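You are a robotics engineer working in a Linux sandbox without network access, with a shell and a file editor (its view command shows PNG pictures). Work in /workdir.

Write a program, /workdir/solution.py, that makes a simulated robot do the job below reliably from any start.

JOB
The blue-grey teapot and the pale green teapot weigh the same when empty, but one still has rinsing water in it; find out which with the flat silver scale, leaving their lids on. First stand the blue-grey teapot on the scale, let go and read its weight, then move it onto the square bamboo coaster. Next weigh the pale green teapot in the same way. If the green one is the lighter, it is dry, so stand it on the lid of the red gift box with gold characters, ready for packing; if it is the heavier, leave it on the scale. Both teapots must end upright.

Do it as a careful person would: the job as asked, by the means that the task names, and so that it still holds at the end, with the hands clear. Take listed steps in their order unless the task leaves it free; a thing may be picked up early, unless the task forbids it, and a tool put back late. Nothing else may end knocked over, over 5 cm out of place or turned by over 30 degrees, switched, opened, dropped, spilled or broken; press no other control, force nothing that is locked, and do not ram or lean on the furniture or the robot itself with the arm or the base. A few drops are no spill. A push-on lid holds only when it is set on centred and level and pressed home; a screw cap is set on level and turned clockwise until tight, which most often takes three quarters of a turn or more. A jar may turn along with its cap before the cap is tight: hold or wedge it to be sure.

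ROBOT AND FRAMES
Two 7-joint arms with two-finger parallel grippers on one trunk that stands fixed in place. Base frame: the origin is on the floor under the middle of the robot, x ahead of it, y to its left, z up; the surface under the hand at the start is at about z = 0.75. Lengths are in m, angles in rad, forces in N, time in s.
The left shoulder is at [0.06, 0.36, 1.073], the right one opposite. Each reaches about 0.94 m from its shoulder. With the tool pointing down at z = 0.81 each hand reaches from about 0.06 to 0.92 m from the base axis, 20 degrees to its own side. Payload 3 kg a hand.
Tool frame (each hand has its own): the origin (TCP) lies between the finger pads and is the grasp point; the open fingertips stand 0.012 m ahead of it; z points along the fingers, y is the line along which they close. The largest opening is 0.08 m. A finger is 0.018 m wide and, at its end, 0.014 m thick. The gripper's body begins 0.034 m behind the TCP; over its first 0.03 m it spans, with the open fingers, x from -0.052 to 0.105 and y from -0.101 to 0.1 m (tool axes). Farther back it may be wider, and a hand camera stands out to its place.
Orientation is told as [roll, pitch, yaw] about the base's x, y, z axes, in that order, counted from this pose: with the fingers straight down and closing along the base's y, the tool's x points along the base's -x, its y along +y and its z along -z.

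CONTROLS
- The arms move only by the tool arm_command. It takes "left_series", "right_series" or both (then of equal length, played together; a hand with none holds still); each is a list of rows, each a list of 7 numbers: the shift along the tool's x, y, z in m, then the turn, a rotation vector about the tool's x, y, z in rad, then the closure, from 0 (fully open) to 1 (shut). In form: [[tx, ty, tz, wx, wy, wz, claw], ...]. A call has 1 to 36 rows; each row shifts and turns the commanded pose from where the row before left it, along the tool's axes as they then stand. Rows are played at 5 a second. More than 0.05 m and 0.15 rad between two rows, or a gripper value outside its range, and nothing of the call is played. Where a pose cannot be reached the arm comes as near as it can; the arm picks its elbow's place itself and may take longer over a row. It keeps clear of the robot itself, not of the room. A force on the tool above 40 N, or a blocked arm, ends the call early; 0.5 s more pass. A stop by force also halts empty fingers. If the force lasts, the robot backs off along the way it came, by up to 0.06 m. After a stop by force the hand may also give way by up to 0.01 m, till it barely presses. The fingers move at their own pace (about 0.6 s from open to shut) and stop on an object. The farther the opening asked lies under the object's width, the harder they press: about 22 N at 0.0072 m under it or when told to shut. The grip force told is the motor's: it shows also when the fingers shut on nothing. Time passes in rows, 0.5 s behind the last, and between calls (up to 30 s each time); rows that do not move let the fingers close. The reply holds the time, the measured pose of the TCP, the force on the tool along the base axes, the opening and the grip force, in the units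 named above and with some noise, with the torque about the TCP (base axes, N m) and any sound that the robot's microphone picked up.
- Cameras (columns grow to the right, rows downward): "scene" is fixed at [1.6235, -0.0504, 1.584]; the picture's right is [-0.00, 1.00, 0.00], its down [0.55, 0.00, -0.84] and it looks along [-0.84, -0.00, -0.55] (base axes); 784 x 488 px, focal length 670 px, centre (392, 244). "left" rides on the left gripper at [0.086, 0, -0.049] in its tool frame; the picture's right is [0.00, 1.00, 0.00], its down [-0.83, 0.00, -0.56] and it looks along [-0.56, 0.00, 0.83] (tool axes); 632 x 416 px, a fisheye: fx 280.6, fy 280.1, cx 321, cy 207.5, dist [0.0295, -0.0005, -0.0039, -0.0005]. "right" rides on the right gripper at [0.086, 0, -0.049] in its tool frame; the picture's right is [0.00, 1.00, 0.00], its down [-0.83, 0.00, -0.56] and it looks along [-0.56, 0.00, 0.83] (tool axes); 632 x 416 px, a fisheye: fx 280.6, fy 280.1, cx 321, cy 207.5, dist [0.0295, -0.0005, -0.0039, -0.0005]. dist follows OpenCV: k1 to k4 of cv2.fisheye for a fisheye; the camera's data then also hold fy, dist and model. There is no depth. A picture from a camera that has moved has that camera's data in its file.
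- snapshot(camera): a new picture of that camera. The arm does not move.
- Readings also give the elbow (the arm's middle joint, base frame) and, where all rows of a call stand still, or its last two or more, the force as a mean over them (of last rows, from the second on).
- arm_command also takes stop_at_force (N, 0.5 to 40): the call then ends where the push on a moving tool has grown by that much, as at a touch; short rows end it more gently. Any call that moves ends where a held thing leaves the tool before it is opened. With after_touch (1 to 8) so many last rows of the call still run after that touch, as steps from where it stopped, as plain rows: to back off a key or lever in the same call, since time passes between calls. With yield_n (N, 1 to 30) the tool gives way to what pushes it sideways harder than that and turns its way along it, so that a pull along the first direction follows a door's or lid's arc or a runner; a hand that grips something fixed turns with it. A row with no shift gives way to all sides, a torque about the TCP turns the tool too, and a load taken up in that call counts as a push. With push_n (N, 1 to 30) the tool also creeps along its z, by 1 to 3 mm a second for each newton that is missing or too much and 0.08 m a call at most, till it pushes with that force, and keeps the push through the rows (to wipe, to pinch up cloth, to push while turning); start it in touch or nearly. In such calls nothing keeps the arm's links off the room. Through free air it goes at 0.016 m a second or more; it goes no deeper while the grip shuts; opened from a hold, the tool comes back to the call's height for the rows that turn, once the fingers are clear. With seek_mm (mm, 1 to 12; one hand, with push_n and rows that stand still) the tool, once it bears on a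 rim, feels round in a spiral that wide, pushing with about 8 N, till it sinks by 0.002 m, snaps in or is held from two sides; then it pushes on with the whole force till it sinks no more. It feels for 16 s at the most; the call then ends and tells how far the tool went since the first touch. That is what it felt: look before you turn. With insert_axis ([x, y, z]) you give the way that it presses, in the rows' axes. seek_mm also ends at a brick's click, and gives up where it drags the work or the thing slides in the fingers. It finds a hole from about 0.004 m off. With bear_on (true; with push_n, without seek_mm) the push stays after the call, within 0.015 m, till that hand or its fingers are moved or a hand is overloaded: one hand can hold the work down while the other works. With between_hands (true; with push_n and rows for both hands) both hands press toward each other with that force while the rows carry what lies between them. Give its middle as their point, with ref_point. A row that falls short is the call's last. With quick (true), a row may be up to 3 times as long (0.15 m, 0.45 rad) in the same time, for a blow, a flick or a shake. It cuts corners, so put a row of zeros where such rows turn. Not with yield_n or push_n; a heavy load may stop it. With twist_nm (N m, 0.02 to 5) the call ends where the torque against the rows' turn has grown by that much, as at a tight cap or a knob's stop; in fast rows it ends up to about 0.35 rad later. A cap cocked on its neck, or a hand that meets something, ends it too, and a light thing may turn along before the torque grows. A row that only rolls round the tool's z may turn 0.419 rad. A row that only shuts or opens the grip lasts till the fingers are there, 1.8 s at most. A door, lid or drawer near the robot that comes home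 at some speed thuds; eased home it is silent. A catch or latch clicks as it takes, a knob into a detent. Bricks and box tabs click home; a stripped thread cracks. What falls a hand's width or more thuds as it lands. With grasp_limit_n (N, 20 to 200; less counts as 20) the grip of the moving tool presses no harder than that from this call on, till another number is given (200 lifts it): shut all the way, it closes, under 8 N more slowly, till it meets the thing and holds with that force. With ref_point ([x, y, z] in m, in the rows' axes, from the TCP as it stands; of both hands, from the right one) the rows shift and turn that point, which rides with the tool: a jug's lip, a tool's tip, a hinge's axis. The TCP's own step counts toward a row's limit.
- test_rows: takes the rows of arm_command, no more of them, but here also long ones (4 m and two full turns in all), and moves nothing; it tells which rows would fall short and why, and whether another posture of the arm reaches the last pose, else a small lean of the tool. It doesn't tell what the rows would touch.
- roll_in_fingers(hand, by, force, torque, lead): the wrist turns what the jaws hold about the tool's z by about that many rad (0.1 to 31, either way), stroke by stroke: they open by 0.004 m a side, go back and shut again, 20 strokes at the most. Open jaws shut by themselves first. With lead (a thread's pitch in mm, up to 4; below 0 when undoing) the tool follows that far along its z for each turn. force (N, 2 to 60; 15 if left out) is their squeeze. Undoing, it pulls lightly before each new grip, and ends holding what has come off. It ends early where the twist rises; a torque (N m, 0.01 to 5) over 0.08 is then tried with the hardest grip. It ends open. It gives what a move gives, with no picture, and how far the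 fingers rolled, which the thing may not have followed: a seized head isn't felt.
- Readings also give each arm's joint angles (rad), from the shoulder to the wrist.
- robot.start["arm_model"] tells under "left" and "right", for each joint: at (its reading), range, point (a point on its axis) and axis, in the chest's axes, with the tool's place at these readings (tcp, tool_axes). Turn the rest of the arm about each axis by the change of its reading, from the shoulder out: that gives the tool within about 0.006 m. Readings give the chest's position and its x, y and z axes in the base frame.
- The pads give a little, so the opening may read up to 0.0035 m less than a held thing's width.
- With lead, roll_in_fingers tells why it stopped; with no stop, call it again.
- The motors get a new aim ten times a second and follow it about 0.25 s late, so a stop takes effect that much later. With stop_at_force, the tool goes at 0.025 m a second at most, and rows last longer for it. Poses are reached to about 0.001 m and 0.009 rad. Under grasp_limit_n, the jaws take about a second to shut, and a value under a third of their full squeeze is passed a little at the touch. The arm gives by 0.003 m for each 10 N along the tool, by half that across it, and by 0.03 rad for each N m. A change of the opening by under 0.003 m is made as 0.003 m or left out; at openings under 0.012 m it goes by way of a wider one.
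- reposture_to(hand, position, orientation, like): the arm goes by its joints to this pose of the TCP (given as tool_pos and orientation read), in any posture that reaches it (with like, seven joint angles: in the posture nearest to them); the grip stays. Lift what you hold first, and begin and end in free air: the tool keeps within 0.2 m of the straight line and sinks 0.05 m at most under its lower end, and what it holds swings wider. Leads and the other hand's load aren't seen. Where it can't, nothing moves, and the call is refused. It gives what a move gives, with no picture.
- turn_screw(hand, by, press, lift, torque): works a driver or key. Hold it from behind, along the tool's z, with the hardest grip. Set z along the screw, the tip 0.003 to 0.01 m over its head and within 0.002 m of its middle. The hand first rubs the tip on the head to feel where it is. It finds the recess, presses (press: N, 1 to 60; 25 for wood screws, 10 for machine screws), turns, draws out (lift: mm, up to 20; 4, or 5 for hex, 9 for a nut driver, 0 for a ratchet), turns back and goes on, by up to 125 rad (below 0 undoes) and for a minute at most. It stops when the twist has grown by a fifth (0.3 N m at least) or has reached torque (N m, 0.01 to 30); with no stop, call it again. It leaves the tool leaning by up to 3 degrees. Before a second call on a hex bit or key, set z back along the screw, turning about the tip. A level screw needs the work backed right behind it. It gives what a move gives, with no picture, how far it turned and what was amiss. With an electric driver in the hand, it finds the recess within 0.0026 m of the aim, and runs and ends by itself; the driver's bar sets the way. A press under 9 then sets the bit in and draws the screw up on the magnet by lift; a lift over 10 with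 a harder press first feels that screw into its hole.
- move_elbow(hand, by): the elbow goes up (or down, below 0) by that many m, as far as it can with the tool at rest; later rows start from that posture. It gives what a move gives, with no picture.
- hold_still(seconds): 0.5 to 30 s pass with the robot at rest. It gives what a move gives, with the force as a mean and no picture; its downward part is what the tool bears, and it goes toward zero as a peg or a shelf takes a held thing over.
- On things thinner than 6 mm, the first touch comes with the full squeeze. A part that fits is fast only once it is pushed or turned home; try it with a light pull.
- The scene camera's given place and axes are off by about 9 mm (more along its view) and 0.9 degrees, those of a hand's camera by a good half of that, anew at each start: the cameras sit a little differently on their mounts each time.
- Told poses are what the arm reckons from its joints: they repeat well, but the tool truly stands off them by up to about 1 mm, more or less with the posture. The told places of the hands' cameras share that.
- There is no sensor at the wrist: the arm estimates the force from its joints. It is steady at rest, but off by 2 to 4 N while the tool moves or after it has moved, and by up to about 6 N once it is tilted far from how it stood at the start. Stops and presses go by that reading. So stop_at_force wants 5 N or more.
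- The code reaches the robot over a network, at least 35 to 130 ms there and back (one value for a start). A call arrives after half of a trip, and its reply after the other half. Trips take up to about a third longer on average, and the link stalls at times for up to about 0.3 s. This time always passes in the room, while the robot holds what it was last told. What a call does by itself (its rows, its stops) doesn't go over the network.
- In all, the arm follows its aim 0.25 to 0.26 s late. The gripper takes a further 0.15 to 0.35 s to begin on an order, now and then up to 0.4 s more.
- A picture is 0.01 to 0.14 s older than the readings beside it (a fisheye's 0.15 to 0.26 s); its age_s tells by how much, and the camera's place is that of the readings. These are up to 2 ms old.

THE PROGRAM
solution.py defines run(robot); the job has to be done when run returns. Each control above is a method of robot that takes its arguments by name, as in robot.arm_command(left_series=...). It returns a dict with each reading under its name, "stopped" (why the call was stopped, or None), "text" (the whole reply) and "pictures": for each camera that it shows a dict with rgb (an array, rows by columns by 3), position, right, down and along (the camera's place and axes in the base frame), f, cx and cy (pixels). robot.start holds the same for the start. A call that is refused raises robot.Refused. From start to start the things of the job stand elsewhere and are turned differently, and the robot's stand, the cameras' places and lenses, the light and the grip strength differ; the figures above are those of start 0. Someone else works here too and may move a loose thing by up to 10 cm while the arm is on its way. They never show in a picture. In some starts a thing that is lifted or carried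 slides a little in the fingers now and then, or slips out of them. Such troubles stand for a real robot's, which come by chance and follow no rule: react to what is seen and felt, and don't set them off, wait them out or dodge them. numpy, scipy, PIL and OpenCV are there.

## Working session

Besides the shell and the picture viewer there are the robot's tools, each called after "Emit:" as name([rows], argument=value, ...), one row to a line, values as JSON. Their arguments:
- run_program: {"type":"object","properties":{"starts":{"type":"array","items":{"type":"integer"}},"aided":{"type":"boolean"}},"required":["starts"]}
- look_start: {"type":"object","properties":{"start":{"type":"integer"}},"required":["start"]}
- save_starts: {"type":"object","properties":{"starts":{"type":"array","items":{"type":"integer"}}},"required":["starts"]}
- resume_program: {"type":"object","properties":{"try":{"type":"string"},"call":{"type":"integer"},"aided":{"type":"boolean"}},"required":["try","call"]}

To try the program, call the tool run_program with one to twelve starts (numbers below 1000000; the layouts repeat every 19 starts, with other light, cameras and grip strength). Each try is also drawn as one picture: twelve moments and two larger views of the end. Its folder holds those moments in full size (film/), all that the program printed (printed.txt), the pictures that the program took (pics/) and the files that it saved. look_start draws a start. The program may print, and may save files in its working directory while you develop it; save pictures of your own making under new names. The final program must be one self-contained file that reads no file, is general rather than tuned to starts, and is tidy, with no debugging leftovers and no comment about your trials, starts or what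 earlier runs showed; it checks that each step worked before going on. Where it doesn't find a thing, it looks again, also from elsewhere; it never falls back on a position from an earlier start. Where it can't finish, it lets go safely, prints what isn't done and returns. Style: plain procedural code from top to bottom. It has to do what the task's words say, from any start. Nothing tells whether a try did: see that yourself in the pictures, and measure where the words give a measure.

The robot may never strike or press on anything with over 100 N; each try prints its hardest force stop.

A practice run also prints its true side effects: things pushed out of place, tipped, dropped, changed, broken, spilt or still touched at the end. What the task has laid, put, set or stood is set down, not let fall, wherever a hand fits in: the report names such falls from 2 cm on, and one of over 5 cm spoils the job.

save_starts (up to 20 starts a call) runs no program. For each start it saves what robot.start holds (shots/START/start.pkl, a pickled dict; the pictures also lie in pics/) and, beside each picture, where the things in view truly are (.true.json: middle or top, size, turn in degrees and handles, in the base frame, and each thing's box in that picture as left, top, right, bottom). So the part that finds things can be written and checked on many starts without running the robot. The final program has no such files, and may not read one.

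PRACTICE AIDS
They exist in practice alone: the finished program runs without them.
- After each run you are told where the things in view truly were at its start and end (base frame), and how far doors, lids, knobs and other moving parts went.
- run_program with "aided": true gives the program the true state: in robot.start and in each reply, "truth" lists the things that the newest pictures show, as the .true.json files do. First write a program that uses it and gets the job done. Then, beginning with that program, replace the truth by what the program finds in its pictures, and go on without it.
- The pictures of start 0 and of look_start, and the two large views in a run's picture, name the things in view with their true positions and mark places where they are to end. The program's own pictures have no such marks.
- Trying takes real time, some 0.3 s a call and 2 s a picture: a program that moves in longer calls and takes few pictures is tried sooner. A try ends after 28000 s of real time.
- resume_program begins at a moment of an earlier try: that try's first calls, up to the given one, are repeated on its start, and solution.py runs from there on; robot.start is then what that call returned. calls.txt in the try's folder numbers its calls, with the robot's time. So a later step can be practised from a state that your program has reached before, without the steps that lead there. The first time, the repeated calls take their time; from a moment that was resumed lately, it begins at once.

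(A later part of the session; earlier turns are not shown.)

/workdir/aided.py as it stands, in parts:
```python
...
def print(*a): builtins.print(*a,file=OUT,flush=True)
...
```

Emit:
run_program(starts=[124,125,126,127,128,129,130,131,132,133,134,135], aided=false)

```text
start 124: the program ran to its end; ended at 347 s after 165 calls; force stops 0; side effects: none; picture: runs/023_start124/film.png
truly, at the start (base frame, m): teapot middle [0.73, 0.119, 0.778], turned -90.0 degrees; tea scale pan top [0.668, 0.27, 0.768], turned -90.0 degrees; bamboo coaster middle [0.429, 0.246, 0.753], turned -148.0 degrees; teapot middle [0.808, -0.24, 0.779], turned -178.0 degrees; small gift box lid middle [0.52, -0.12, 0.837], turned -90.0 degrees; small gift box middle [0.52, -0.12, 0.798], turned -90.0 degrees; clay teapot lid middle [0.731, -0.088, 0.807], turned -90.0 degrees; dial middle [0.58, 0.1, 0.798], turned to 0.0 degrees (shut 0.0, open 355.0); cork stopper middle [0.759, -0.017, 0.816], turned -90.0 degrees; tea scale tare button middle [0.564, 0.215, 0.769], slid to -0.0 (shut 0.0, open 0.002); clay teapot middle [0.741, -0.09, 0.777], turned 164.0 degrees; tea timer middle [0.58, 0.1, 0.767], turned -90.0 degrees; tea caddy middle [0.759, -0.017, 0.782], turned -90.0 degrees; tea scale middle [0.65, 0.27, 0.759], turned -90.0 degrees; teaspoon middle [0.595, 0.39, 0.757], turned 0.0 degrees; teapot lid middle [0.73, 0.11, 0.81], turned -20.0 degrees
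truly, at the end (base frame, m): teapot middle [0.414, 0.245, 0.785], turned 0.0 degrees; tea scale pan top [0.668, 0.27, 0.768], turned -90.0 degrees; bamboo coaster middle [0.429, 0.246, 0.753], turned -148.0 degrees; teapot middle [0.511, -0.12, 0.879], turned 0.0 degrees; small gift box lid middle [0.52, -0.12, 0.837], turned -90.0 degrees; teapot lid middle [0.424, 0.245, 0.817], turned 69.0 degrees; tasting bowl middle [0.59, -0.54, 0.773], turned -90.0 degrees; pressed tea button middle [0.58, -0.405, 0.761], turned -90.0 degrees; tea dish middle [0.58, -0.39, 0.759], turned -90.0 degrees; pressed tea button middle [0.58, -0.375, 0.761], turned -90.0 degrees; teaspoon middle [0.595, 0.39, 0.757], turned 0.0 degrees; teapot lid middle [0.52, -0.118, 0.912], turned 159.0 degrees; tea tin middle [0.705, 0.45, 0.805], turned -90.0 degrees; tea scale tare button middle [0.564, 0.215, 0.769], slid to -0.0 (shut 0.0, open 0.002); tea scale middle [0.65, 0.27, 0.759], turned -90.0 degrees
truly, parts that move: dial turns from 0 (shut) to 355 (open) degrees: 0 at the start, 0 to 0 on the way, 0 at the end; tea scale tare button slides from 0 (shut) to 2 (open) mm: -0 at the start, -0 to -0 on the way, -0 at the end; travel case lid turns from 0 (shut) to 125 (open) degrees: 3.9 at the start, 3.9 to 3.9 on the way, 3.9 at the end
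The blue-grey teapot weighs 199 g.
The pale green teapot weighs 159 g.
The pale green teapot is dry and stands on the gift box.

start 125: the program ran to its end; ended at 482 s after 227 calls; force stops 0; side effects: none; picture: runs/023_start125/film.png
truly, at the start (base frame, m): teapot middle [0.73, 0.069, 0.778], turned -90.0 degrees; tea scale pan top [0.668, 0.22, 0.768], turned -90.0 degrees; bamboo coaster middle [0.408, 0.256, 0.753], turned -173.0 degrees; teapot middle [0.808, -0.29, 0.779], turned -178.0 degrees; small gift box lid middle [0.52, -0.17, 0.837], turned -90.0 degrees; teaspoon middle [0.595, 0.34, 0.757], turned 0.0 degrees; small gift box middle [0.52, -0.17, 0.798], turned -90.0 degrees; tea tin middle [0.705, 0.4, 0.805], turned -90.0 degrees; tea scale tare button middle [0.564, 0.165, 0.769], slid to -0.0 (shut 0.0, open 0.002); tea scale middle [0.65, 0.22, 0.759], turned -90.0 degrees; dial middle [0.58, 0.05, 0.798], turned to 0.0 degrees (shut 0.0, open 355.0); clay teapot lid middle [0.731, -0.138, 0.807], turned -90.0 degrees; cork stopper middle [0.759, -0.067, 0.816], turned -90.0 degrees; tea timer middle [0.58, 0.05, 0.767], turned -90.0 degrees; clay teapot middle [0.741, -0.14, 0.777], turned 164.0 degrees; order pad middle [0.822, 0.34, 0.755], turned -88.0 degrees
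truly, at the end (base frame, m): teapot middle [0.397, 0.256, 0.785], turned 0.0 degrees; tea scale pan top [0.668, 0.22, 0.768], turned -90.0 degrees; bamboo coaster middle [0.408, 0.256, 0.753], turned -173.0 degrees; teapot middle [0.51, -0.172, 0.879], turned 15.0 degrees; small gift box lid middle [0.52, -0.17, 0.837], turned -90.0 degrees; teapot lid middle [0.408, 0.256, 0.817], turned 68.0 degrees; pressed tea button middle [0.58, -0.455, 0.761], turned -90.0 degrees; pressed tea button middle [0.58, -0.425, 0.761], turned -90.0 degrees; tea dish middle [0.58, -0.44, 0.759], turned -90.0 degrees; tasting bowl middle [0.59, -0.59, 0.773], turned -90.0 degrees; teapot lid middle [0.519, -0.17, 0.912], turned 174.0 degrees; teaspoon middle [0.595, 0.34, 0.757], turned 0.0 degrees; tea tin middle [0.705, 0.4, 0.805], turned -90.0 degrees; small gift box middle [0.52, -0.17, 0.798], turned -90.0 degrees
truly, parts that move: tea scale tare button slides from 0 (shut) to 2 (open) mm: -0 at the start, -0 to -0 on the way, -0 at the end; dial turns from 0 (shut) to 355 (open) degrees: 0 at the start, 0 to 0 on the way, 0 at the end; travel case lid turns from 0 (shut) to 125 (open) degrees: 3.9 at the start, 3.9 to 3.9 on the way, 3.9 at the end
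The blue-grey teapot weighs 199 g.
The blue-grey teapot slipped out of the fingers.
The pale green teapot weighs 159 g.
The pale green teapot is dry and stands on the gift box.

start 126: the program ran to its end; ended at 300 s after 143 calls; force stops 0; side effects: none; picture: runs/023_start126/film.png
truly, at the start (base frame, m): teapot middle [0.73, 0.019, 0.778], turned -90.0 degrees; tea scale pan top [0.668, 0.17, 0.768], turned -90.0 degrees; bamboo coaster middle [0.268, 0.037, 0.753], turned 118.0 degrees; teapot middle [0.808, -0.34, 0.779], turned -178.0 degrees; small gift box lid middle [0.52, -0.22, 0.837], turned -90.0 degrees; small gift box middle [0.52, -0.22, 0.798], turned -90.0 degrees; dial middle [0.58, 0.0, 0.798], turned to 0.0 degrees (shut 0.0, open 355.0); clay teapot lid middle [0.731, -0.188, 0.807], turned -90.0 degrees; tea scale tare button middle [0.564, 0.115, 0.769], slid to -0.0 (shut 0.0, open 0.002); teaspoon middle [0.595, 0.29, 0.757], turned 0.0 degrees; tea scale middle [0.65, 0.17, 0.759], turned -90.0 degrees; tea tin middle [0.705, 0.35, 0.805], turned -90.0 degrees; cork stopper middle [0.759, -0.117, 0.816], turned -90.0 degrees; tea timer middle [0.58, 0.0, 0.767], turned -90.0 degrees; clay teapot middle [0.741, -0.19, 0.777], turned 164.0 degrees; tea caddy middle [0.759, -0.117, 0.782], turned -90.0 degrees
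truly, at the end (base frame, m): teapot middle [0.276, 0.04, 0.785], turned -165.0 degrees; tea scale pan top [0.668, 0.17, 0.768], turned -90.0 degrees; bamboo coaster middle [0.268, 0.037, 0.753], turned 118.0 degrees; teapot middle [0.511, -0.222, 0.879], turned 15.0 degrees; small gift box lid middle [0.52, -0.22, 0.837], turned -90.0 degrees; teapot lid middle [0.52, -0.22, 0.912], turned 175.0 degrees; pressed tea button middle [0.58, -0.475, 0.761], turned -90.0 degrees; pressed tea button middle [0.58, -0.505, 0.761], turned -90.0 degrees; tea dish middle [0.58, -0.49, 0.759], turned -90.0 degrees; tasting bowl middle [0.59, -0.64, 0.773], turned -90.0 degrees; small gift box middle [0.52, -0.22, 0.798], turned -90.0 degrees; teaspoon middle [0.595, 0.29, 0.757], turned 0.0 degrees; tea tin middle [0.705, 0.35, 0.805], turned -90.0 degrees
truly, parts that move: dial turns from 0 (shut) to 355 (open) degrees: 0 at the start, 0 to 0 on the way, 0 at the end; tea scale tare button slides from 0 (shut) to 2 (open) mm: -0 at the start, -0 to -0 on the way, -0 at the end; travel case lid turns from 0 (shut) to 125 (open) degrees: 3.9 at the start, 3.9 to 3.9 on the way, 3.9 at the end
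The blue-grey teapot weighs 199 g.
The pale green teapot weighs 159 g.
The pale green teapot is dry and stands on the gift box.

start 127: the program ran to its end; ended at 349 s after 166 calls; force stops 0; side effects: none; picture: runs/023_start127/film.png
truly, at the start (base frame, m): teapot middle [0.78, 0.069, 0.778], turned -90.0 degrees; tea scale pan top [0.718, 0.22, 0.768], turned -90.0 degrees; bamboo coaster middle [0.351, 0.205, 0.753], turned -179.0 degrees; teapot middle [0.858, -0.29, 0.779], turned -178.0 degrees; small gift box lid middle [0.57, -0.17, 0.837], turned -90.0 degrees; small gift box middle [0.57, -0.17, 0.798], turned -90.0 degrees; tea scale tare button middle [0.614, 0.165, 0.769], slid to -0.0 (shut 0.0, open 0.002); dial middle [0.63, 0.05, 0.798], turned to 0.0 degrees (shut 0.0, open 355.0); clay teapot lid middle [0.781, -0.138, 0.807], turned -90.0 degrees; cork stopper middle [0.809, -0.067, 0.816], turned -90.0 degrees; tea scale middle [0.7, 0.22, 0.759], turned -90.0 degrees; tea timer middle [0.63, 0.05, 0.767], turned -90.0 degrees; clay teapot middle [0.791, -0.14, 0.777], turned 164.0 degrees; teaspoon middle [0.645, 0.34, 0.757], turned 0.0 degrees; teapot lid middle [0.848, -0.29, 0.812], turned -18.0 degrees; tea caddy middle [0.809, -0.067, 0.782], turned -90.0 degrees
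truly, at the end (base frame, m): teapot middle [0.359, 0.214, 0.785], turned -135.0 degrees; tea scale pan top [0.718, 0.22, 0.768], turned -90.0 degrees; bamboo coaster middle [0.351, 0.205, 0.753], turned -179.0 degrees; teapot middle [0.559, -0.17, 0.879], turned 0.0 degrees; small gift box lid middle [0.57, -0.17, 0.837], turned -90.0 degrees; teapot lid middle [0.353, 0.208, 0.817], turned -64.0 degrees; pressed tea button middle [0.63, -0.455, 0.761], turned -90.0 degrees; pressed tea button middle [0.63, -0.425, 0.761], turned -90.0 degrees; tea dish middle [0.63, -0.44, 0.759], turned -90.0 degrees; teapot lid middle [0.568, -0.17, 0.912], turned 160.0 degrees; tasting bowl middle [0.64, -0.59, 0.773], turned -90.0 degrees; teaspoon middle [0.645, 0.34, 0.757], turned 0.0 degrees
truly, parts that move: tea scale tare button slides from 0 (shut) to 2 (open) mm: -0 at the start, -0 to -0 on the way, -0 at the end; dial turns from 0 (shut) to 355 (open) degrees: 0 at the start, 0 to 0 on the way, 0 at the end; travel case lid turns from 0 (shut) to 125 (open) degrees: 3.9 at the start, 3.9 to 3.9 on the way, 3.9 at the end
The blue-grey teapot weighs 199 g.
The pale green teapot weighs 159 g.
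The pale green teapot is dry and stands on the gift box.

start 128: the program ran to its end; ended at 289 s after 142 calls; force stops 0; side effects: none; picture: runs/023_start128/film.png
truly, at the start (base frame, m): teapot middle [0.73, 0.069, 0.778], turned -90.0 degrees; tea scale pan top [0.668, 0.22, 0.768], turned -90.0 degrees; bamboo coaster middle [0.423, 0.274, 0.753], turned -112.0 degrees; teapot middle [0.808, -0.29, 0.779], turned -178.0 degrees; small gift box lid middle [0.52, -0.17, 0.837], turned -90.0 degrees; small gift box middle [0.52, -0.17, 0.798], turned -90.0 degrees; clay teapot lid middle [0.731, -0.137, 0.807], turned -90.0 degrees; teapot lid middle [0.798, -0.29, 0.812], turned -18.0 degrees; clay teapot middle [0.741, -0.14, 0.777], turned 164.0 degrees; tea tin middle [0.705, 0.4, 0.805], turned -90.0 degrees; teaspoon middle [0.595, 0.34, 0.757], turned 0.0 degrees; cork stopper middle [0.76, -0.066, 0.816], turned -90.0 degrees; pressed tea button middle [0.58, -0.425, 0.761], turned -90.0 degrees; tea scale middle [0.65, 0.22, 0.759], turned -90.0 degrees; tea scale tare button middle [0.564, 0.165, 0.769], slid to -0.0 (shut 0.0, open 0.002); tea dish middle [0.58, -0.44, 0.759], turned -90.0 degrees
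truly, at the end (base frame, m): teapot middle [0.415, 0.271, 0.785], turned 0.0 degrees; tea scale pan top [0.668, 0.22, 0.768], turned -90.0 degrees; bamboo coaster middle [0.423, 0.274, 0.753], turned -111.0 degrees; teapot middle [0.509, -0.173, 0.879], turned 15.0 degrees; small gift box lid middle [0.52, -0.17, 0.837], turned -90.0 degrees; teapot lid middle [0.423, 0.272, 0.817], turned 71.0 degrees; pressed tea button middle [0.58, -0.455, 0.761], turned -90.0 degrees; pressed tea button middle [0.58, -0.425, 0.761], turned -90.0 degrees; tea dish middle [0.58, -0.44, 0.759], turned -90.0 degrees; tasting bowl middle [0.59, -0.59, 0.773], turned -90.0 degrees; teapot lid middle [0.518, -0.17, 0.912], turned 174.0 degrees; teaspoon middle [0.595, 0.34, 0.757], turned 0.0 degrees; tea tin middle [0.705, 0.4, 0.805], turned -90.0 degrees; small gift box middle [0.52, -0.17, 0.798], turned -90.0 degrees
truly, parts that move: tea scale tare button slides from 0 (shut) to 2 (open) mm: -0 at the start, -0 to -0 on the way, -0 at the end; dial turns from 0 (shut) to 355 (open) degrees: 0 at the start, 0 to 0 on the way, 0 at the end; travel case lid turns from 0 (shut) to 125 (open) degrees: 3.9 at the start, 3.9 to 3.9 on the way, 3.9 at the end
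The blue-grey teapot weighs 199 g.
The pale green teapot weighs 159 g.
The pale green teapot is dry and stands on the gift box.

start 129: the program ran to its end; ended at 450 s after 211 calls; force stops 0; side effects: none; picture: runs/023_start129/film.png
truly, at the start (base frame, m): teapot middle [0.78, 0.069, 0.778], turned -90.0 degrees; tea scale pan top [0.718, 0.22, 0.768], turned -90.0 degrees; bamboo coaster middle [0.402, -0.141, 0.753], turned 141.0 degrees; teapot middle [0.858, -0.29, 0.779], turned -178.0 degrees; small gift box lid middle [0.57, -0.17, 0.837], turned -90.0 degrees; tea scale tare button middle [0.614, 0.165, 0.769], slid to -0.0 (shut 0.0, open 0.002); dial middle [0.63, 0.05, 0.798], turned to 0.0 degrees (shut 0.0, open 355.0); tea timer middle [0.63, 0.05, 0.767], turned -90.0 degrees; tea scale middle [0.7, 0.22, 0.759], turned -90.0 degrees; small gift box middle [0.57, -0.17, 0.798], turned -90.0 degrees; teapot lid middle [0.78, 0.06, 0.81], turned -20.0 degrees; teaspoon middle [0.645, 0.34, 0.757], turned 0.0 degrees; clay teapot lid middle [0.781, -0.138, 0.807], turned -90.0 degrees; pressed tea button middle [0.63, -0.425, 0.761], turned -90.0 degrees; clay teapot middle [0.791, -0.14, 0.777], turned 164.0 degrees; tea tin middle [0.755, 0.4, 0.805], turned -90.0 degrees
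truly, at the end (base frame, m): teapot middle [0.401, -0.128, 0.785], turned -90.0 degrees; tea scale pan top [0.718, 0.22, 0.768], turned -90.0 degrees; bamboo coaster middle [0.402, -0.141, 0.753], turned 141.0 degrees; teapot middle [0.558, -0.17, 0.879], turned 0.0 degrees; small gift box lid middle [0.571, -0.17, 0.837], turned -90.0 degrees; pressed tea button middle [0.63, -0.455, 0.761], turned -90.0 degrees; pressed tea button middle [0.63, -0.425, 0.761], turned -90.0 degrees; tea dish middle [0.63, -0.44, 0.759], turned -90.0 degrees; teapot lid middle [0.568, -0.17, 0.912], turned 157.0 degrees; tasting bowl middle [0.64, -0.59, 0.773], turned -90.0 degrees; teapot lid middle [0.402, -0.14, 0.817], turned -19.0 degrees; teaspoon middle [0.645, 0.34, 0.757], turned 0.0 degrees
truly, parts that move: tea scale tare button slides from 0 (shut) to 2 (open) mm: -0 at the start, -0 to -0 on the way, -0 at the end; dial turns from 0 (shut) to 355 (open) degrees: 0 at the start, 0 to 0 on the way, 0 at the end; travel case lid turns from 0 (shut) to 125 (open) degrees: 3.9 at the start, 3.9 to 3.9 on the way, 3.9 at the end
The blue-grey teapot weighs 199 g.
The pale green teapot weighs 159 g.
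The pale green teapot slipped out of the fingers.
The pale green teapot is dry and stands on the gift box.

start 130: the program ran to its end; ended at 372 s after 167 calls; force stops 0; side effects: none; picture: runs/023_start130/film.png
truly, at the start (base frame, m): teapot middle [0.73, 0.119, 0.778], turned -90.0 degrees; tea scale pan top [0.668, 0.27, 0.768], turned -90.0 degrees; bamboo coaster middle [0.322, -0.073, 0.753], turned -175.0 degrees; teapot middle [0.808, -0.24, 0.779], turned -178.0 degrees; small gift box lid middle [0.52, -0.12, 0.837], turned -90.0 degrees; tea scale tare button middle [0.564, 0.215, 0.769], slid to -0.0 (shut 0.0, open 0.002); tea scale middle [0.65, 0.27, 0.759], turned -90.0 degrees; small gift box middle [0.52, -0.12, 0.798], turned -90.0 degrees; teaspoon middle [0.595, 0.39, 0.757], turned 0.0 degrees; dial middle [0.58, 0.1, 0.798], turned to 0.0 degrees (shut 0.0, open 355.0); tea tin middle [0.705, 0.45, 0.805], turned -90.0 degrees; teapot lid middle [0.73, 0.11, 0.81], turned -20.0 degrees; tea timer middle [0.58, 0.1, 0.767], turned -90.0 degrees; pressed tea button middle [0.58, -0.375, 0.761], turned -90.0 degrees; tea dish middle [0.58, -0.39, 0.759], turned -90.0 degrees; pressed tea button middle [0.58, -0.405, 0.761], turned -90.0 degrees
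truly, at the end (base frame, m): teapot middle [0.333, -0.073, 0.785], turned 180.0 degrees; tea scale pan top [0.668, 0.27, 0.768], turned -90.0 degrees; bamboo coaster middle [0.322, -0.073, 0.753], turned -175.0 degrees; teapot middle [0.514, -0.12, 0.879], turned 0.0 degrees; small gift box lid middle [0.52, -0.12, 0.837], turned -90.0 degrees; tasting bowl middle [0.59, -0.54, 0.773], turned -90.0 degrees; pressed tea button middle [0.58, -0.405, 0.761], turned -90.0 degrees; tea dish middle [0.58, -0.39, 0.759], turned -90.0 degrees; pressed tea button middle [0.58, -0.375, 0.761], turned -90.0 degrees; teaspoon middle [0.595, 0.39, 0.757], turned 0.0 degrees; teapot lid middle [0.524, -0.12, 0.912], turned 160.0 degrees; tea tin middle [0.705, 0.45, 0.805], turned -90.0 degrees; tea scale tare button middle [0.564, 0.215, 0.769], slid to -0.0 (shut 0.0, open 0.002); tea scale middle [0.65, 0.27, 0.759], turned -90.0 degrees
truly, parts that move: tea scale tare button slides from 0 (shut) to 2 (open) mm: -0 at the start, -0 to -0 on the way, -0 at the end; dial turns from 0 (shut) to 355 (open) degrees: 0 at the start, 0 to 0 on the way, 0 at the end; travel case lid turns from 0 (shut) to 125 (open) degrees: 3.9 at the start, 3.9 to 3.9 on the way, 3.9 at the end
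The blue-grey teapot weighs 199 g.
The pale green teapot weighs 159 g.
The pale green teapot is dry and stands on the gift box.

start 131: the program ran to its end; ended at 350 s after 164 calls; force stops 0; side effects: none; picture: runs/023_start131/film.png
truly, at the start (base frame, m): teapot middle [0.73, 0.119, 0.778], turned -90.0 degrees; tea scale pan top [0.668, 0.27, 0.768], turned -90.0 degrees; bamboo coaster middle [0.27, 0.207, 0.753], turned -121.0 degrees; teapot middle [0.808, -0.24, 0.779], turned -178.0 degrees; small gift box lid middle [0.52, -0.12, 0.837], turned -90.0 degrees; clay teapot lid middle [0.731, -0.088, 0.807], turned -90.0 degrees; cork stopper middle [0.759, -0.017, 0.816], turned -90.0 degrees; clay teapot middle [0.741, -0.09, 0.777], turned 164.0 degrees; teapot lid middle [0.798, -0.24, 0.812], turned -18.0 degrees; tea scale tare button middle [0.564, 0.215, 0.769], slid to -0.0 (shut 0.0, open 0.002); tea caddy middle [0.759, -0.017, 0.782], turned -90.0 degrees; small gift box middle [0.52, -0.12, 0.798], turned -90.0 degrees; tea cup middle [0.812, -0.144, 0.767], turned -90.0 degrees; tea scale middle [0.65, 0.27, 0.759], turned -90.0 degrees; tea jar middle [0.833, -0.037, 0.783], turned -90.0 degrees; teaspoon middle [0.595, 0.39, 0.757], turned 0.0 degrees
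truly, at the end (base frame, m): teapot middle [0.279, 0.208, 0.785], turned -165.0 degrees; tea scale pan top [0.668, 0.27, 0.768], turned -90.0 degrees; bamboo coaster middle [0.27, 0.207, 0.753], turned -121.0 degrees; teapot middle [0.51, -0.12, 0.879], turned 0.0 degrees; small gift box lid middle [0.52, -0.12, 0.837], turned -90.0 degrees; tasting bowl middle [0.59, -0.54, 0.773], turned -90.0 degrees; pressed tea button middle [0.58, -0.405, 0.761], turned -90.0 degrees; tea dish middle [0.58, -0.39, 0.759], turned -90.0 degrees; pressed tea button middle [0.58, -0.375, 0.761], turned -90.0 degrees; teapot lid middle [0.271, 0.205, 0.817], turned -93.0 degrees; teaspoon middle [0.595, 0.39, 0.757], turned 0.0 degrees; teapot lid middle [0.519, -0.12, 0.912], turned 160.0 degrees; tea tin middle [0.705, 0.45, 0.805], turned -90.0 degrees; tea scale tare button middle [0.564, 0.215, 0.769], slid to -0.0 (shut 0.0, open 0.002); tea scale middle [0.65, 0.27, 0.759], turned -90.0 degrees
truly, parts that move: tea scale tare button slides from 0 (shut) to 2 (open) mm: -0 at the start, -0 to -0 on the way, -0 at the end; dial turns from 0 (shut) to 355 (open) degrees: 0 at the start, 0 to 0 on the way, 0 at the end; travel case lid turns from 0 (shut) to 125 (open) degrees: 3.9 at the start, 3.9 to 3.9 on the way, 3.9 at the end
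The blue-grey teapot weighs 199 g.
The pale green teapot weighs 159 g.
The pale green teapot is dry and stands on the gift box.

start 132: the program ran to its end; ended at 317 s after 144 calls; force stops 0; side effects: none; picture: runs/023_start132/film.png
truly, at the start (base frame, m): teapot middle [0.73, 0.069, 0.778], turned -90.0 degrees; tea scale pan top [0.668, 0.22, 0.768], turned -90.0 degrees; bamboo coaster middle [0.366, -0.02, 0.753], turned 48.0 degrees; teapot middle [0.808, -0.29, 0.779], turned -178.0 degrees; small gift box lid middle [0.52, -0.17, 0.837], turned -90.0 degrees; tea scale tare button middle [0.564, 0.165, 0.769], slid to -0.0 (shut 0.0, open 0.002); tea scale middle [0.65, 0.22, 0.759], turned -90.0 degrees; teaspoon middle [0.595, 0.34, 0.757], turned 0.0 degrees; tea tin middle [0.705, 0.4, 0.805], turned -90.0 degrees; dial middle [0.58, 0.05, 0.798], turned to 0.0 degrees (shut 0.0, open 355.0); small gift box middle [0.52, -0.17, 0.798], turned -90.0 degrees; tea timer middle [0.58, 0.05, 0.767], turned -90.0 degrees; clay teapot lid middle [0.731, -0.138, 0.807], turned -90.0 degrees; teapot lid middle [0.73, 0.06, 0.81], turned -20.0 degrees; pressed tea button middle [0.58, -0.425, 0.761], turned -90.0 degrees; teapot lid middle [0.798, -0.29, 0.812], turned -18.0 degrees
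truly, at the end (base frame, m): teapot middle [0.365, -0.009, 0.785], turned -74.0 degrees; tea scale pan top [0.668, 0.22, 0.768], turned -90.0 degrees; bamboo coaster middle [0.366, -0.02, 0.753], turned 48.0 degrees; teapot middle [0.509, -0.171, 0.879], turned 15.0 degrees; small gift box lid middle [0.52, -0.17, 0.837], turned -90.0 degrees; pressed tea button middle [0.58, -0.455, 0.761], turned -90.0 degrees; pressed tea button middle [0.58, -0.425, 0.761], turned -90.0 degrees; tea dish middle [0.58, -0.44, 0.759], turned -90.0 degrees; tasting bowl middle [0.59, -0.59, 0.773], turned -90.0 degrees; teapot lid middle [0.518, -0.169, 0.912], turned 175.0 degrees; teaspoon middle [0.595, 0.34, 0.757], turned 0.0 degrees; tea tin middle [0.705, 0.4, 0.805], turned -90.0 degrees; small gift box middle [0.52, -0.17, 0.798], turned -90.0 degrees
truly, parts that move: tea scale tare button slides from 0 (shut) to 2 (open) mm: -0 at the start, -0 to -0 on the way, -0 at the end; dial turns from 0 (shut) to 355 (open) degrees: 0 at the start, 0 to 0 on the way, 0 at the end; travel case lid turns from 0 (shut) to 125 (open) degrees: 3.9 at the start, 3.9 to 3.9 on the way, 3.9 at the end
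The blue-grey teapot weighs 199 g.
The pale green teapot weighs 159 g.
The pale green teapot is dry and stands on the gift box.

start 133: the program ran to its end; ended at 308 s after 145 calls; force stops 0; side effects: none; picture: runs/023_start133/film.png
truly, at the start (base frame, m): teapot middle [0.73, 0.069, 0.778], turned -90.0 degrees; tea scale pan top [0.668, 0.22, 0.768], turned -90.0 degrees; bamboo coaster middle [0.377, -0.005, 0.753], turned 27.0 degrees; teapot middle [0.808, -0.29, 0.779], turned -178.0 degrees; small gift box lid middle [0.52, -0.17, 0.837], turned -90.0 degrees; tea scale middle [0.65, 0.22, 0.759], turned -90.0 degrees; tea scale tare button middle [0.564, 0.165, 0.769], slid to -0.0 (shut 0.0, open 0.002); dial middle [0.58, 0.05, 0.798], turned to 0.0 degrees (shut 0.0, open 355.0); teapot lid middle [0.73, 0.06, 0.81], turned -20.0 degrees; teaspoon middle [0.595, 0.34, 0.757], turned 0.0 degrees; tea tin middle [0.705, 0.4, 0.805], turned -90.0 degrees; tea timer middle [0.58, 0.05, 0.767], turned -90.0 degrees; small gift box middle [0.52, -0.17, 0.798], turned -90.0 degrees; old order slip middle [0.84, 0.175, 0.75], its own corners [[0.805, 0.245, 0.75], [0.786, 0.117, 0.75], [0.876, 0.104, 0.75], [0.894, 0.233, 0.75]], 100% lying open; order pad middle [0.822, 0.34, 0.755], turned -88.0 degrees; cork stopper middle [0.759, -0.067, 0.816], turned -90.0 degrees
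truly, at the end (base frame, m): teapot middle [0.371, 0.002, 0.785], turned -45.0 degrees; tea scale pan top [0.668, 0.22, 0.768], turned -90.0 degrees; bamboo coaster middle [0.377, -0.005, 0.753], turned 27.0 degrees; teapot middle [0.512, -0.173, 0.879], turned 15.0 degrees; small gift box lid middle [0.52, -0.17, 0.837], turned -90.0 degrees; pressed tea button middle [0.58, -0.455, 0.761], turned -90.0 degrees; pressed tea button middle [0.58, -0.425, 0.761], turned -90.0 degrees; tea dish middle [0.58, -0.44, 0.759], turned -90.0 degrees; tasting bowl middle [0.59, -0.59, 0.773], turned -90.0 degrees; teapot lid middle [0.521, -0.171, 0.912], turned 175.0 degrees; teaspoon middle [0.595, 0.34, 0.757], turned 0.0 degrees; tea tin middle [0.705, 0.4, 0.805], turned -90.0 degrees; small gift box middle [0.52, -0.17, 0.798], turned -90.0 degrees
truly, parts that move: tea scale tare button slides from 0 (shut) to 2 (open) mm: -0 at the start, -0 to -0 on the way, -0 at the end; dial turns from 0 (shut) to 355 (open) degrees: 0 at the start, 0 to 0 on the way, 0 at the end; travel case lid turns from 0 (shut) to 125 (open) degrees: 3.9 at the start, 3.9 to 3.9 on the way, 3.9 at the end
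The blue-grey teapot weighs 199 g.
The pale green teapot weighs 159 g.
The pale green teapot is dry and stands on the gift box.

start 134: the program ran to its end; ended at 292 s after 143 calls; force stops 0; side effects: none; picture: runs/023_start134/film.png
truly, at the start (base frame, m): teapot middle [0.73, 0.069, 0.778], turned -90.0 degrees; tea scale pan top [0.668, 0.22, 0.768], turned -90.0 degrees; bamboo coaster middle [0.442, 0.205, 0.753], turned 1.0 degrees; teapot middle [0.808, -0.29, 0.779], turned -178.0 degrees; small gift box lid middle [0.52, -0.17, 0.837], turned -90.0 degrees; tea tin middle [0.705, 0.4, 0.805], turned -90.0 degrees; teaspoon middle [0.595, 0.34, 0.757], turned 0.0 degrees; tea scale middle [0.65, 0.22, 0.759], turned -90.0 degrees; tea scale tare button middle [0.564, 0.165, 0.769], slid to -0.0 (shut 0.0, open 0.002); clay teapot lid middle [0.731, -0.138, 0.807], turned -90.0 degrees; order pad middle [0.822, 0.34, 0.755], turned -88.0 degrees; teapot lid middle [0.798, -0.29, 0.812], turned -18.0 degrees; dial middle [0.58, 0.05, 0.798], turned to 0.0 degrees (shut 0.0, open 355.0); teapot lid middle [0.73, 0.06, 0.81], turned -20.0 degrees; cork stopper middle [0.759, -0.067, 0.816], turned -90.0 degrees; clay teapot middle [0.741, -0.14, 0.777], turned 164.0 degrees
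truly, at the end (base frame, m): teapot middle [0.427, 0.205, 0.785], turned 0.0 degrees; tea scale pan top [0.668, 0.22, 0.768], turned -90.0 degrees; bamboo coaster middle [0.442, 0.205, 0.753], turned 1.0 degrees; teapot middle [0.512, -0.173, 0.879], turned 15.0 degrees; small gift box lid middle [0.52, -0.17, 0.837], turned -90.0 degrees; pressed tea button middle [0.58, -0.455, 0.761], turned -90.0 degrees; pressed tea button middle [0.58, -0.425, 0.761], turned -90.0 degrees; tea dish middle [0.58, -0.44, 0.759], turned -90.0 degrees; tasting bowl middle [0.59, -0.59, 0.773], turned -90.0 degrees; teapot lid middle [0.437, 0.204, 0.817], turned 70.0 degrees; teapot lid middle [0.521, -0.17, 0.912], turned 175.0 degrees; teaspoon middle [0.595, 0.34, 0.757], turned 0.0 degrees; tea tin middle [0.705, 0.4, 0.805], turned -90.0 degrees; small gift box middle [0.52, -0.17, 0.798], turned -90.0 degrees
truly, parts that move: tea scale tare button slides from 0 (shut) to 2 (open) mm: -0 at the start, -0 to -0 on the way, -0 at the end; dial turns from 0 (shut) to 355 (open) degrees: 0 at the start, 0 to 0 on the way, 0 at the end; travel case lid turns from 0 (shut) to 125 (open) degrees: 3.9 at the start, 3.9 to 3.9 on the way, 3.9 at the end
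The blue-grey teapot weighs 199 g.
The pale green teapot weighs 159 g.
The pale green teapot is dry and stands on the gift box.

start 135: the program ran to its end; ended at 319 s after 147 calls; force stops 0; side effects: none; picture: runs/023_start135/film.png
truly, at the start (base frame, m): teapot middle [0.68, 0.019, 0.778], turned -90.0 degrees; tea scale pan top [0.618, 0.17, 0.768], turned -90.0 degrees; bamboo coaster middle [0.301, 0.024, 0.753], turned -29.0 degrees; teapot middle [0.758, -0.34, 0.779], turned -178.0 degrees; small gift box lid middle [0.47, -0.22, 0.837], turned -90.0 degrees; small gift box middle [0.47, -0.22, 0.798], turned -90.0 degrees; clay teapot lid middle [0.681, -0.188, 0.807], turned -90.0 degrees; cork stopper middle [0.709, -0.117, 0.816], turned -90.0 degrees; clay teapot middle [0.691, -0.19, 0.777], turned 164.0 degrees; tea scale middle [0.6, 0.17, 0.759], turned -90.0 degrees; dial middle [0.53, 0.0, 0.798], turned to 0.0 degrees (shut 0.0, open 355.0); teapot lid middle [0.68, 0.01, 0.81], turned -20.0 degrees; tea scale tare button middle [0.514, 0.115, 0.769], slid to -0.0 (shut 0.0, open 0.002); tea tin middle [0.655, 0.35, 0.805], turned -90.0 degrees; tea caddy middle [0.709, -0.117, 0.782], turned -90.0 degrees; teaspoon middle [0.545, 0.29, 0.757], turned 0.0 degrees
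truly, at the end (base frame, m): teapot middle [0.304, 0.036, 0.785], turned -90.0 degrees; tea scale pan top [0.618, 0.17, 0.768], turned -90.0 degrees; bamboo coaster middle [0.301, 0.024, 0.753], turned -29.0 degrees; teapot middle [0.468, -0.23, 0.879], turned 90.0 degrees; small gift box lid middle [0.47, -0.22, 0.837], turned -90.0 degrees; teapot lid middle [0.468, -0.221, 0.912], turned -110.0 degrees; pressed tea button middle [0.53, -0.475, 0.761], turned -90.0 degrees; pressed tea button middle [0.53, -0.505, 0.761], turned -90.0 degrees; tea dish middle [0.53, -0.49, 0.759], turned -90.0 degrees; tasting bowl middle [0.54, -0.64, 0.773], turned -90.0 degrees; small gift box middle [0.47, -0.22, 0.798], turned -90.0 degrees; tea tin middle [0.655, 0.35, 0.805], turned -90.0 degrees; teaspoon middle [0.545, 0.29, 0.757], turned 0.0 degrees; worn gift box lid middle [0.743, -0.503, 0.82], turned -88.0 degrees
truly, parts that move: dial turns from 0 (shut) to 355 (open) degrees: 0 at the start, 0 to 0 on the way, 0 at the end; tea scale tare button slides from 0 (shut) to 2 (open) mm: -0 at the start, -0 to -0 on the way, -0 at the end; travel case lid turns from 0 (shut) to 125 (open) degrees: 3.9 at the start, 3.9 to 3.9 on the way, 3.9 at the end
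The blue-grey teapot weighs 199 g.
The pale green teapot weighs 159 g.
The pale green teapot is dry and stands on the gift box.
```

View /workdir/runs/023_start125/film.png

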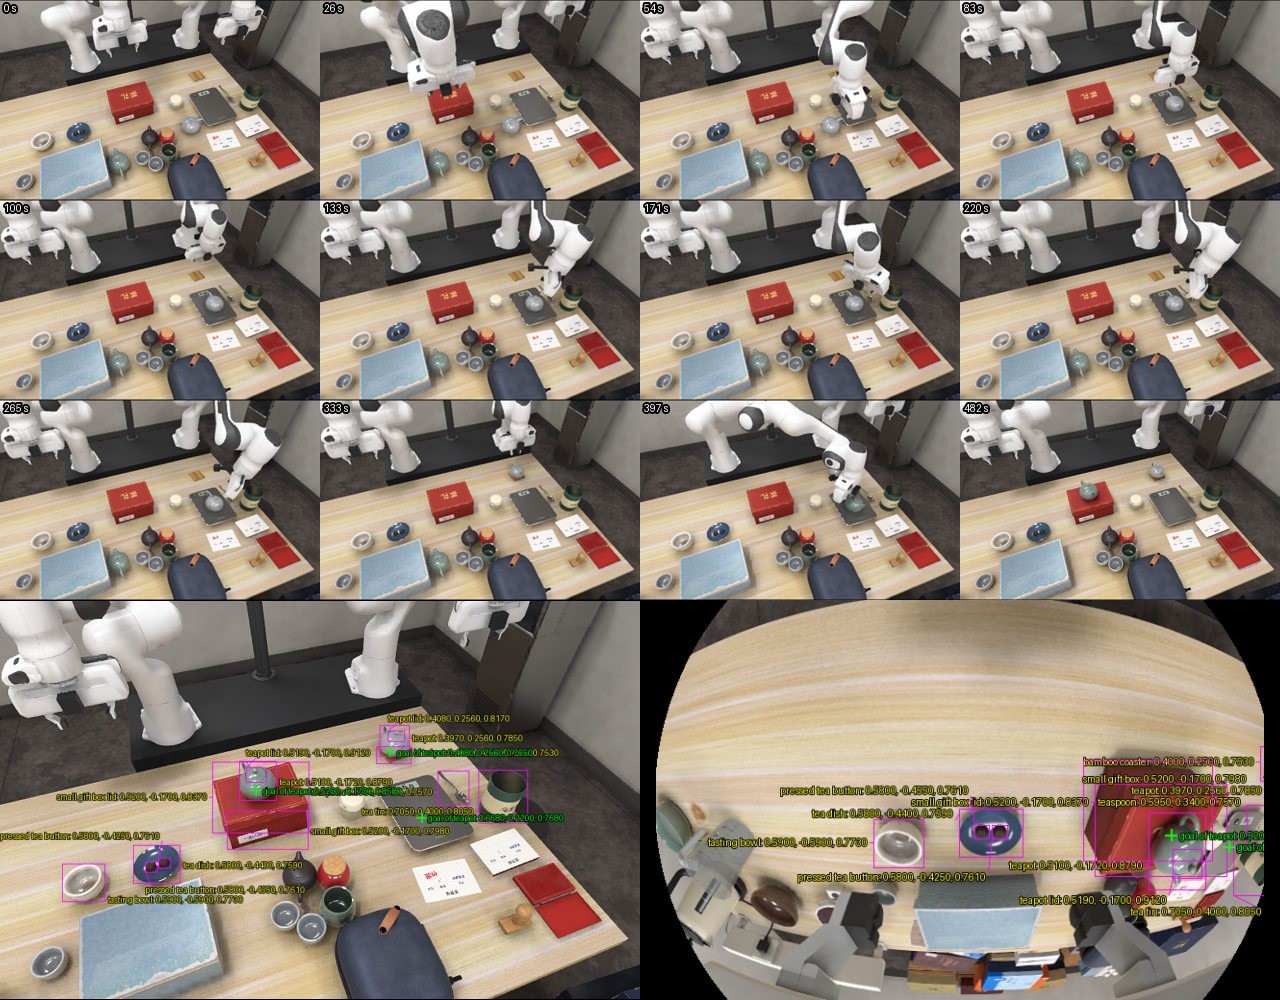

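View /workdir/runs/023_start129/film.png

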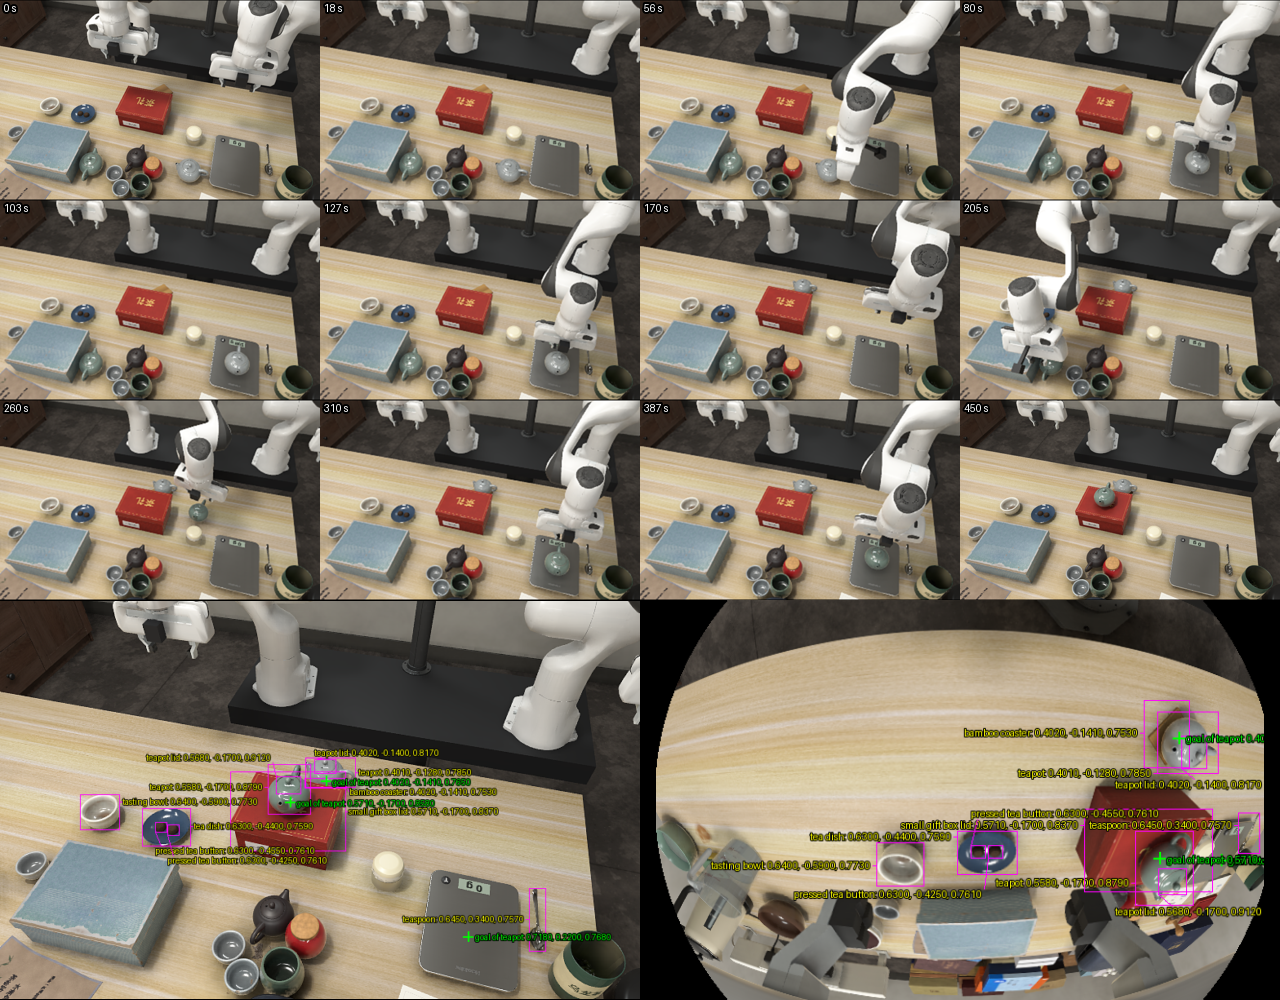

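```bash
cd /workdir && python - <<'E'
import glob, re
from PIL import Image, ImageDraw
dirs = sorted(glob.glob('runs/02[23]_start*'))
W,H=300,200
sheet=Image.new('RGB',(W*6,H*4))
for i,d in enumerate(dirs):
    pics=sorted(p for p in glob.glob(d+'/pics/*.png') if 'scene' not in p)
    im=Image.open(pics[-1]).convert('RGB')
    w,h=im.size
    im=im.crop((w//2-150,h//2-100,w//2+150,h//2+100))
    ImageDraw.Draw(im).text((3,3),d[-3:],fill=(255,0,0))
    sheet.paste(im,((i%6)*W,(i//6)*H))
sheet.save('v/ends.png')
print(len(dirs), pics[-3:])
E
md5sum solution.py runs/022_start112/solution.py runs/023_start135/solution.py
```

```text
24 ['runs/023_start135/pics/166_right.png', 'runs/023_start135/pics/173_right.png', 'runs/023_start135/pics/178_left.png']
6341fcda6f01bb38fe59d43c27f12eaf  solution.py
6341fcda6f01bb38fe59d43c27f12eaf  runs/022_start112/solution.py
6341fcda6f01bb38fe59d43c27f12eaf  runs/023_start135/solution.py
```

View /workdir/v/ends.png

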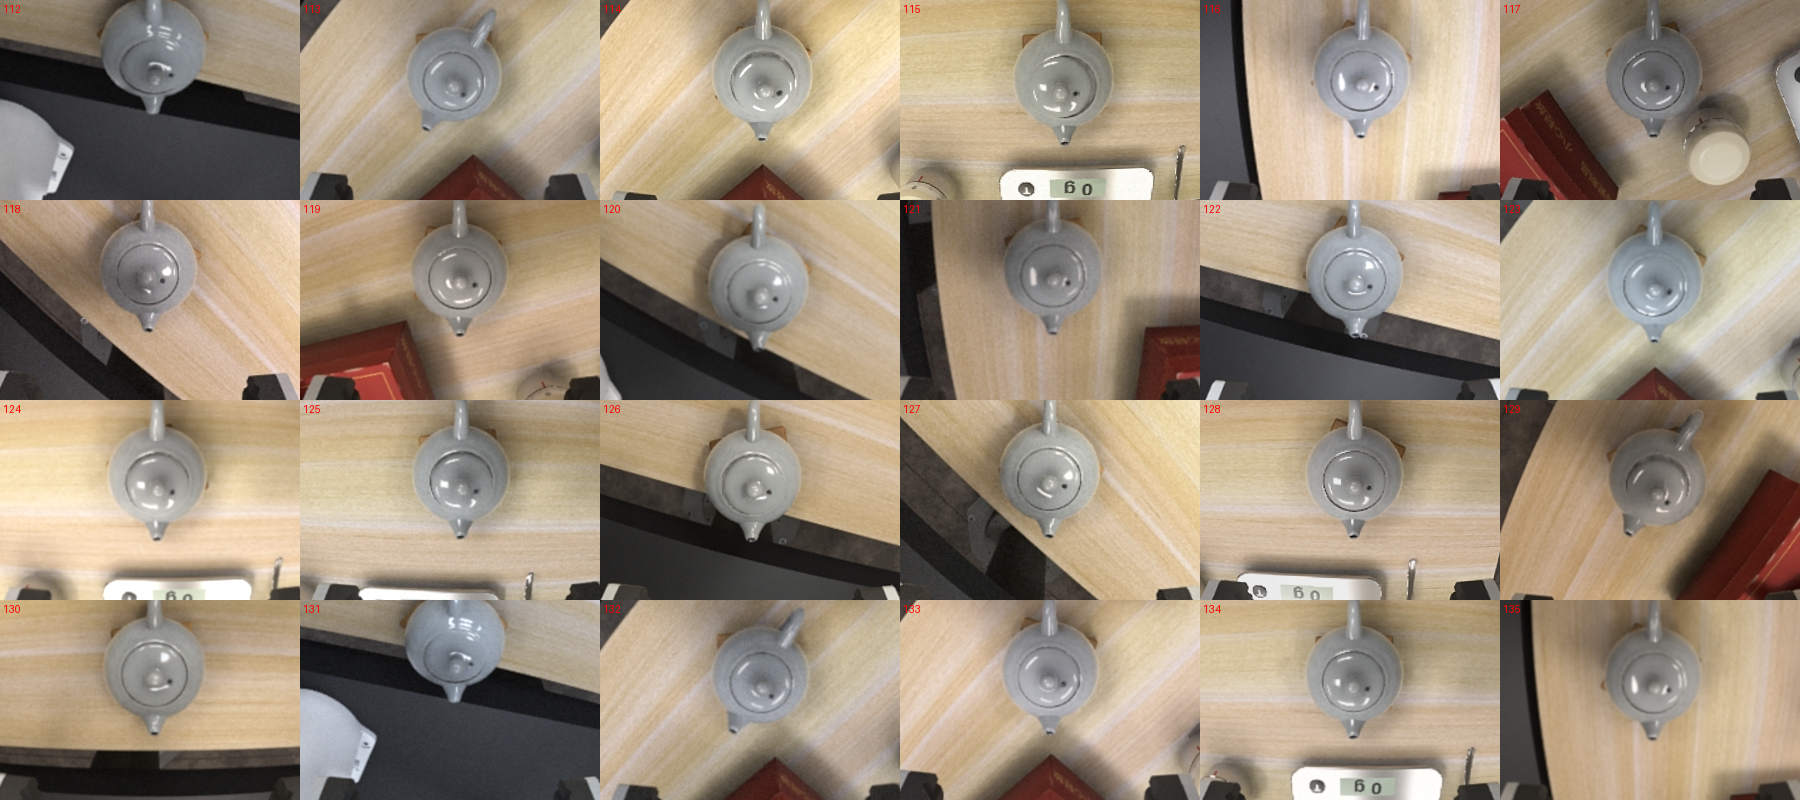

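```bash
cd /workdir && head -3 runs/023_start125/calls.txt | cut -c1-200; sed -n 62,160p runs/023_start125/calls.txt | cut -c1-70 | paste - - | cut -c1-150; ls runs/023_start125/pics | grep png | tr '\n' ' '
```

```text
1 3.0 s arm_command
2 5.3 s arm_command
3 6.4 s hold_still
62 110.5 s arm_command	63 112.5 s arm_command
64 115.0 s arm_command	65 117.4 s arm_command
66 119.2 s arm_command	67 120.9 s arm_command
68 122.9 s arm_command	69 124.9 s arm_command
70 127.8 s arm_command	71 128.9 s hold_still
72 128.9 s snapshot	73 133.3 s arm_command
74 134.4 s hold_still	75 134.4 s snapshot
76 137.2 s arm_command	77 138.3 s hold_still
78 138.4 s snapshot	79 151.9 s arm_command
80 153.9 s arm_command	81 155.9 s arm_command
82 158.4 s arm_command	83 160.8 s arm_command
84 162.5 s arm_command	85 164.3 s arm_command
86 166.2 s arm_command	87 168.4 s arm_command
88 171.2 s arm_command	89 172.2 s hold_still
90 172.3 s snapshot	91 176.7 s arm_command
92 177.7 s hold_still	93 177.8 s snapshot
94 180.6 s arm_command	95 181.6 s hold_still
96 181.7 s snapshot	97 195.0 s arm_command
98 197.0 s arm_command	99 199.0 s arm_command
100 201.5 s arm_command	101 203.9 s arm_command
102 205.7 s arm_command	103 207.4 s arm_command
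104 209.2 s arm_command	105 211.3 s arm_command
106 214.1 s arm_command	107 215.2 s hold_still
108 215.2 s snapshot	109 219.6 s arm_command
110 220.7 s hold_still	111 220.7 s snapshot
112 223.5 s arm_command	113 224.6 s hold_still
114 224.7 s snapshot	115 238.7 s arm_command
116 240.9 s arm_command	117 242.8 s arm_command
118 245.4 s arm_command	119 247.7 s arm_command
120 249.5 s arm_command	121 251.6 s arm_command
122 253.4 s arm_command	123 255.5 s arm_command
124 258.3 s arm_command	125 259.4 s hold_still
126 259.4 s snapshot	127 263.8 s arm_command
128 264.9 s hold_still	129 265.0 s snapshot
130 267.8 s arm_command	131 268.8 s hold_still
132 268.9 s snapshot	133 282.6 s arm_command
134 284.6 s arm_command	135 286.6 s arm_command
136 289.1 s arm_command	137 291.5 s arm_command
138 293.2 s arm_command	139 295.0 s arm_command
140 297.0 s arm_command	141 298.9 s arm_command
142 300.7 s arm_command	143 301.7 s hold_still
144 301.8 s snapshot	145 304.7 s arm_command
146 305.8 s hold_still	147 305.8 s snapshot
148 307.8 s arm_command	149 310.0 s arm_command
150 312.5 s arm_command	151 314.9 s arm_command
152 316.6 s arm_command	153 323.1 s arm_command
154 324.1 s hold_still	155 324.1 s snapshot
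156 329.1 s arm_command	157 330.9 s arm_command
158 333.3 s arm_command	159 335.2 s arm_command
160 337.0 s arm_command	
000_left.png 000_right.png 000_scene.png 005_left.png 008_left.png 012_left.png 017_right.png 020_right.png 024_right.png 029_left.png 033_left.png 037_left.png 047_left.png 057_left.png 061_left.png 065_left.png 068_left.png 072_left.png 076_left.png 089_left.png 093_left.png 096_left.png 111_left.png 114_left.png 118_left.png 132_left.png 136_left.png 139_left.png 153_left.png 156_left.png 160_left.png 174_left.png 177_left.png 186_left.png 194_left.png 197_left.png 202_right.png 205_right.png 216_right.png 225_right.png 228_right.png 231_right.png 235_right.png 239_left.png 242_left.png 253_left.png 261_left.png 264_left.png 
```

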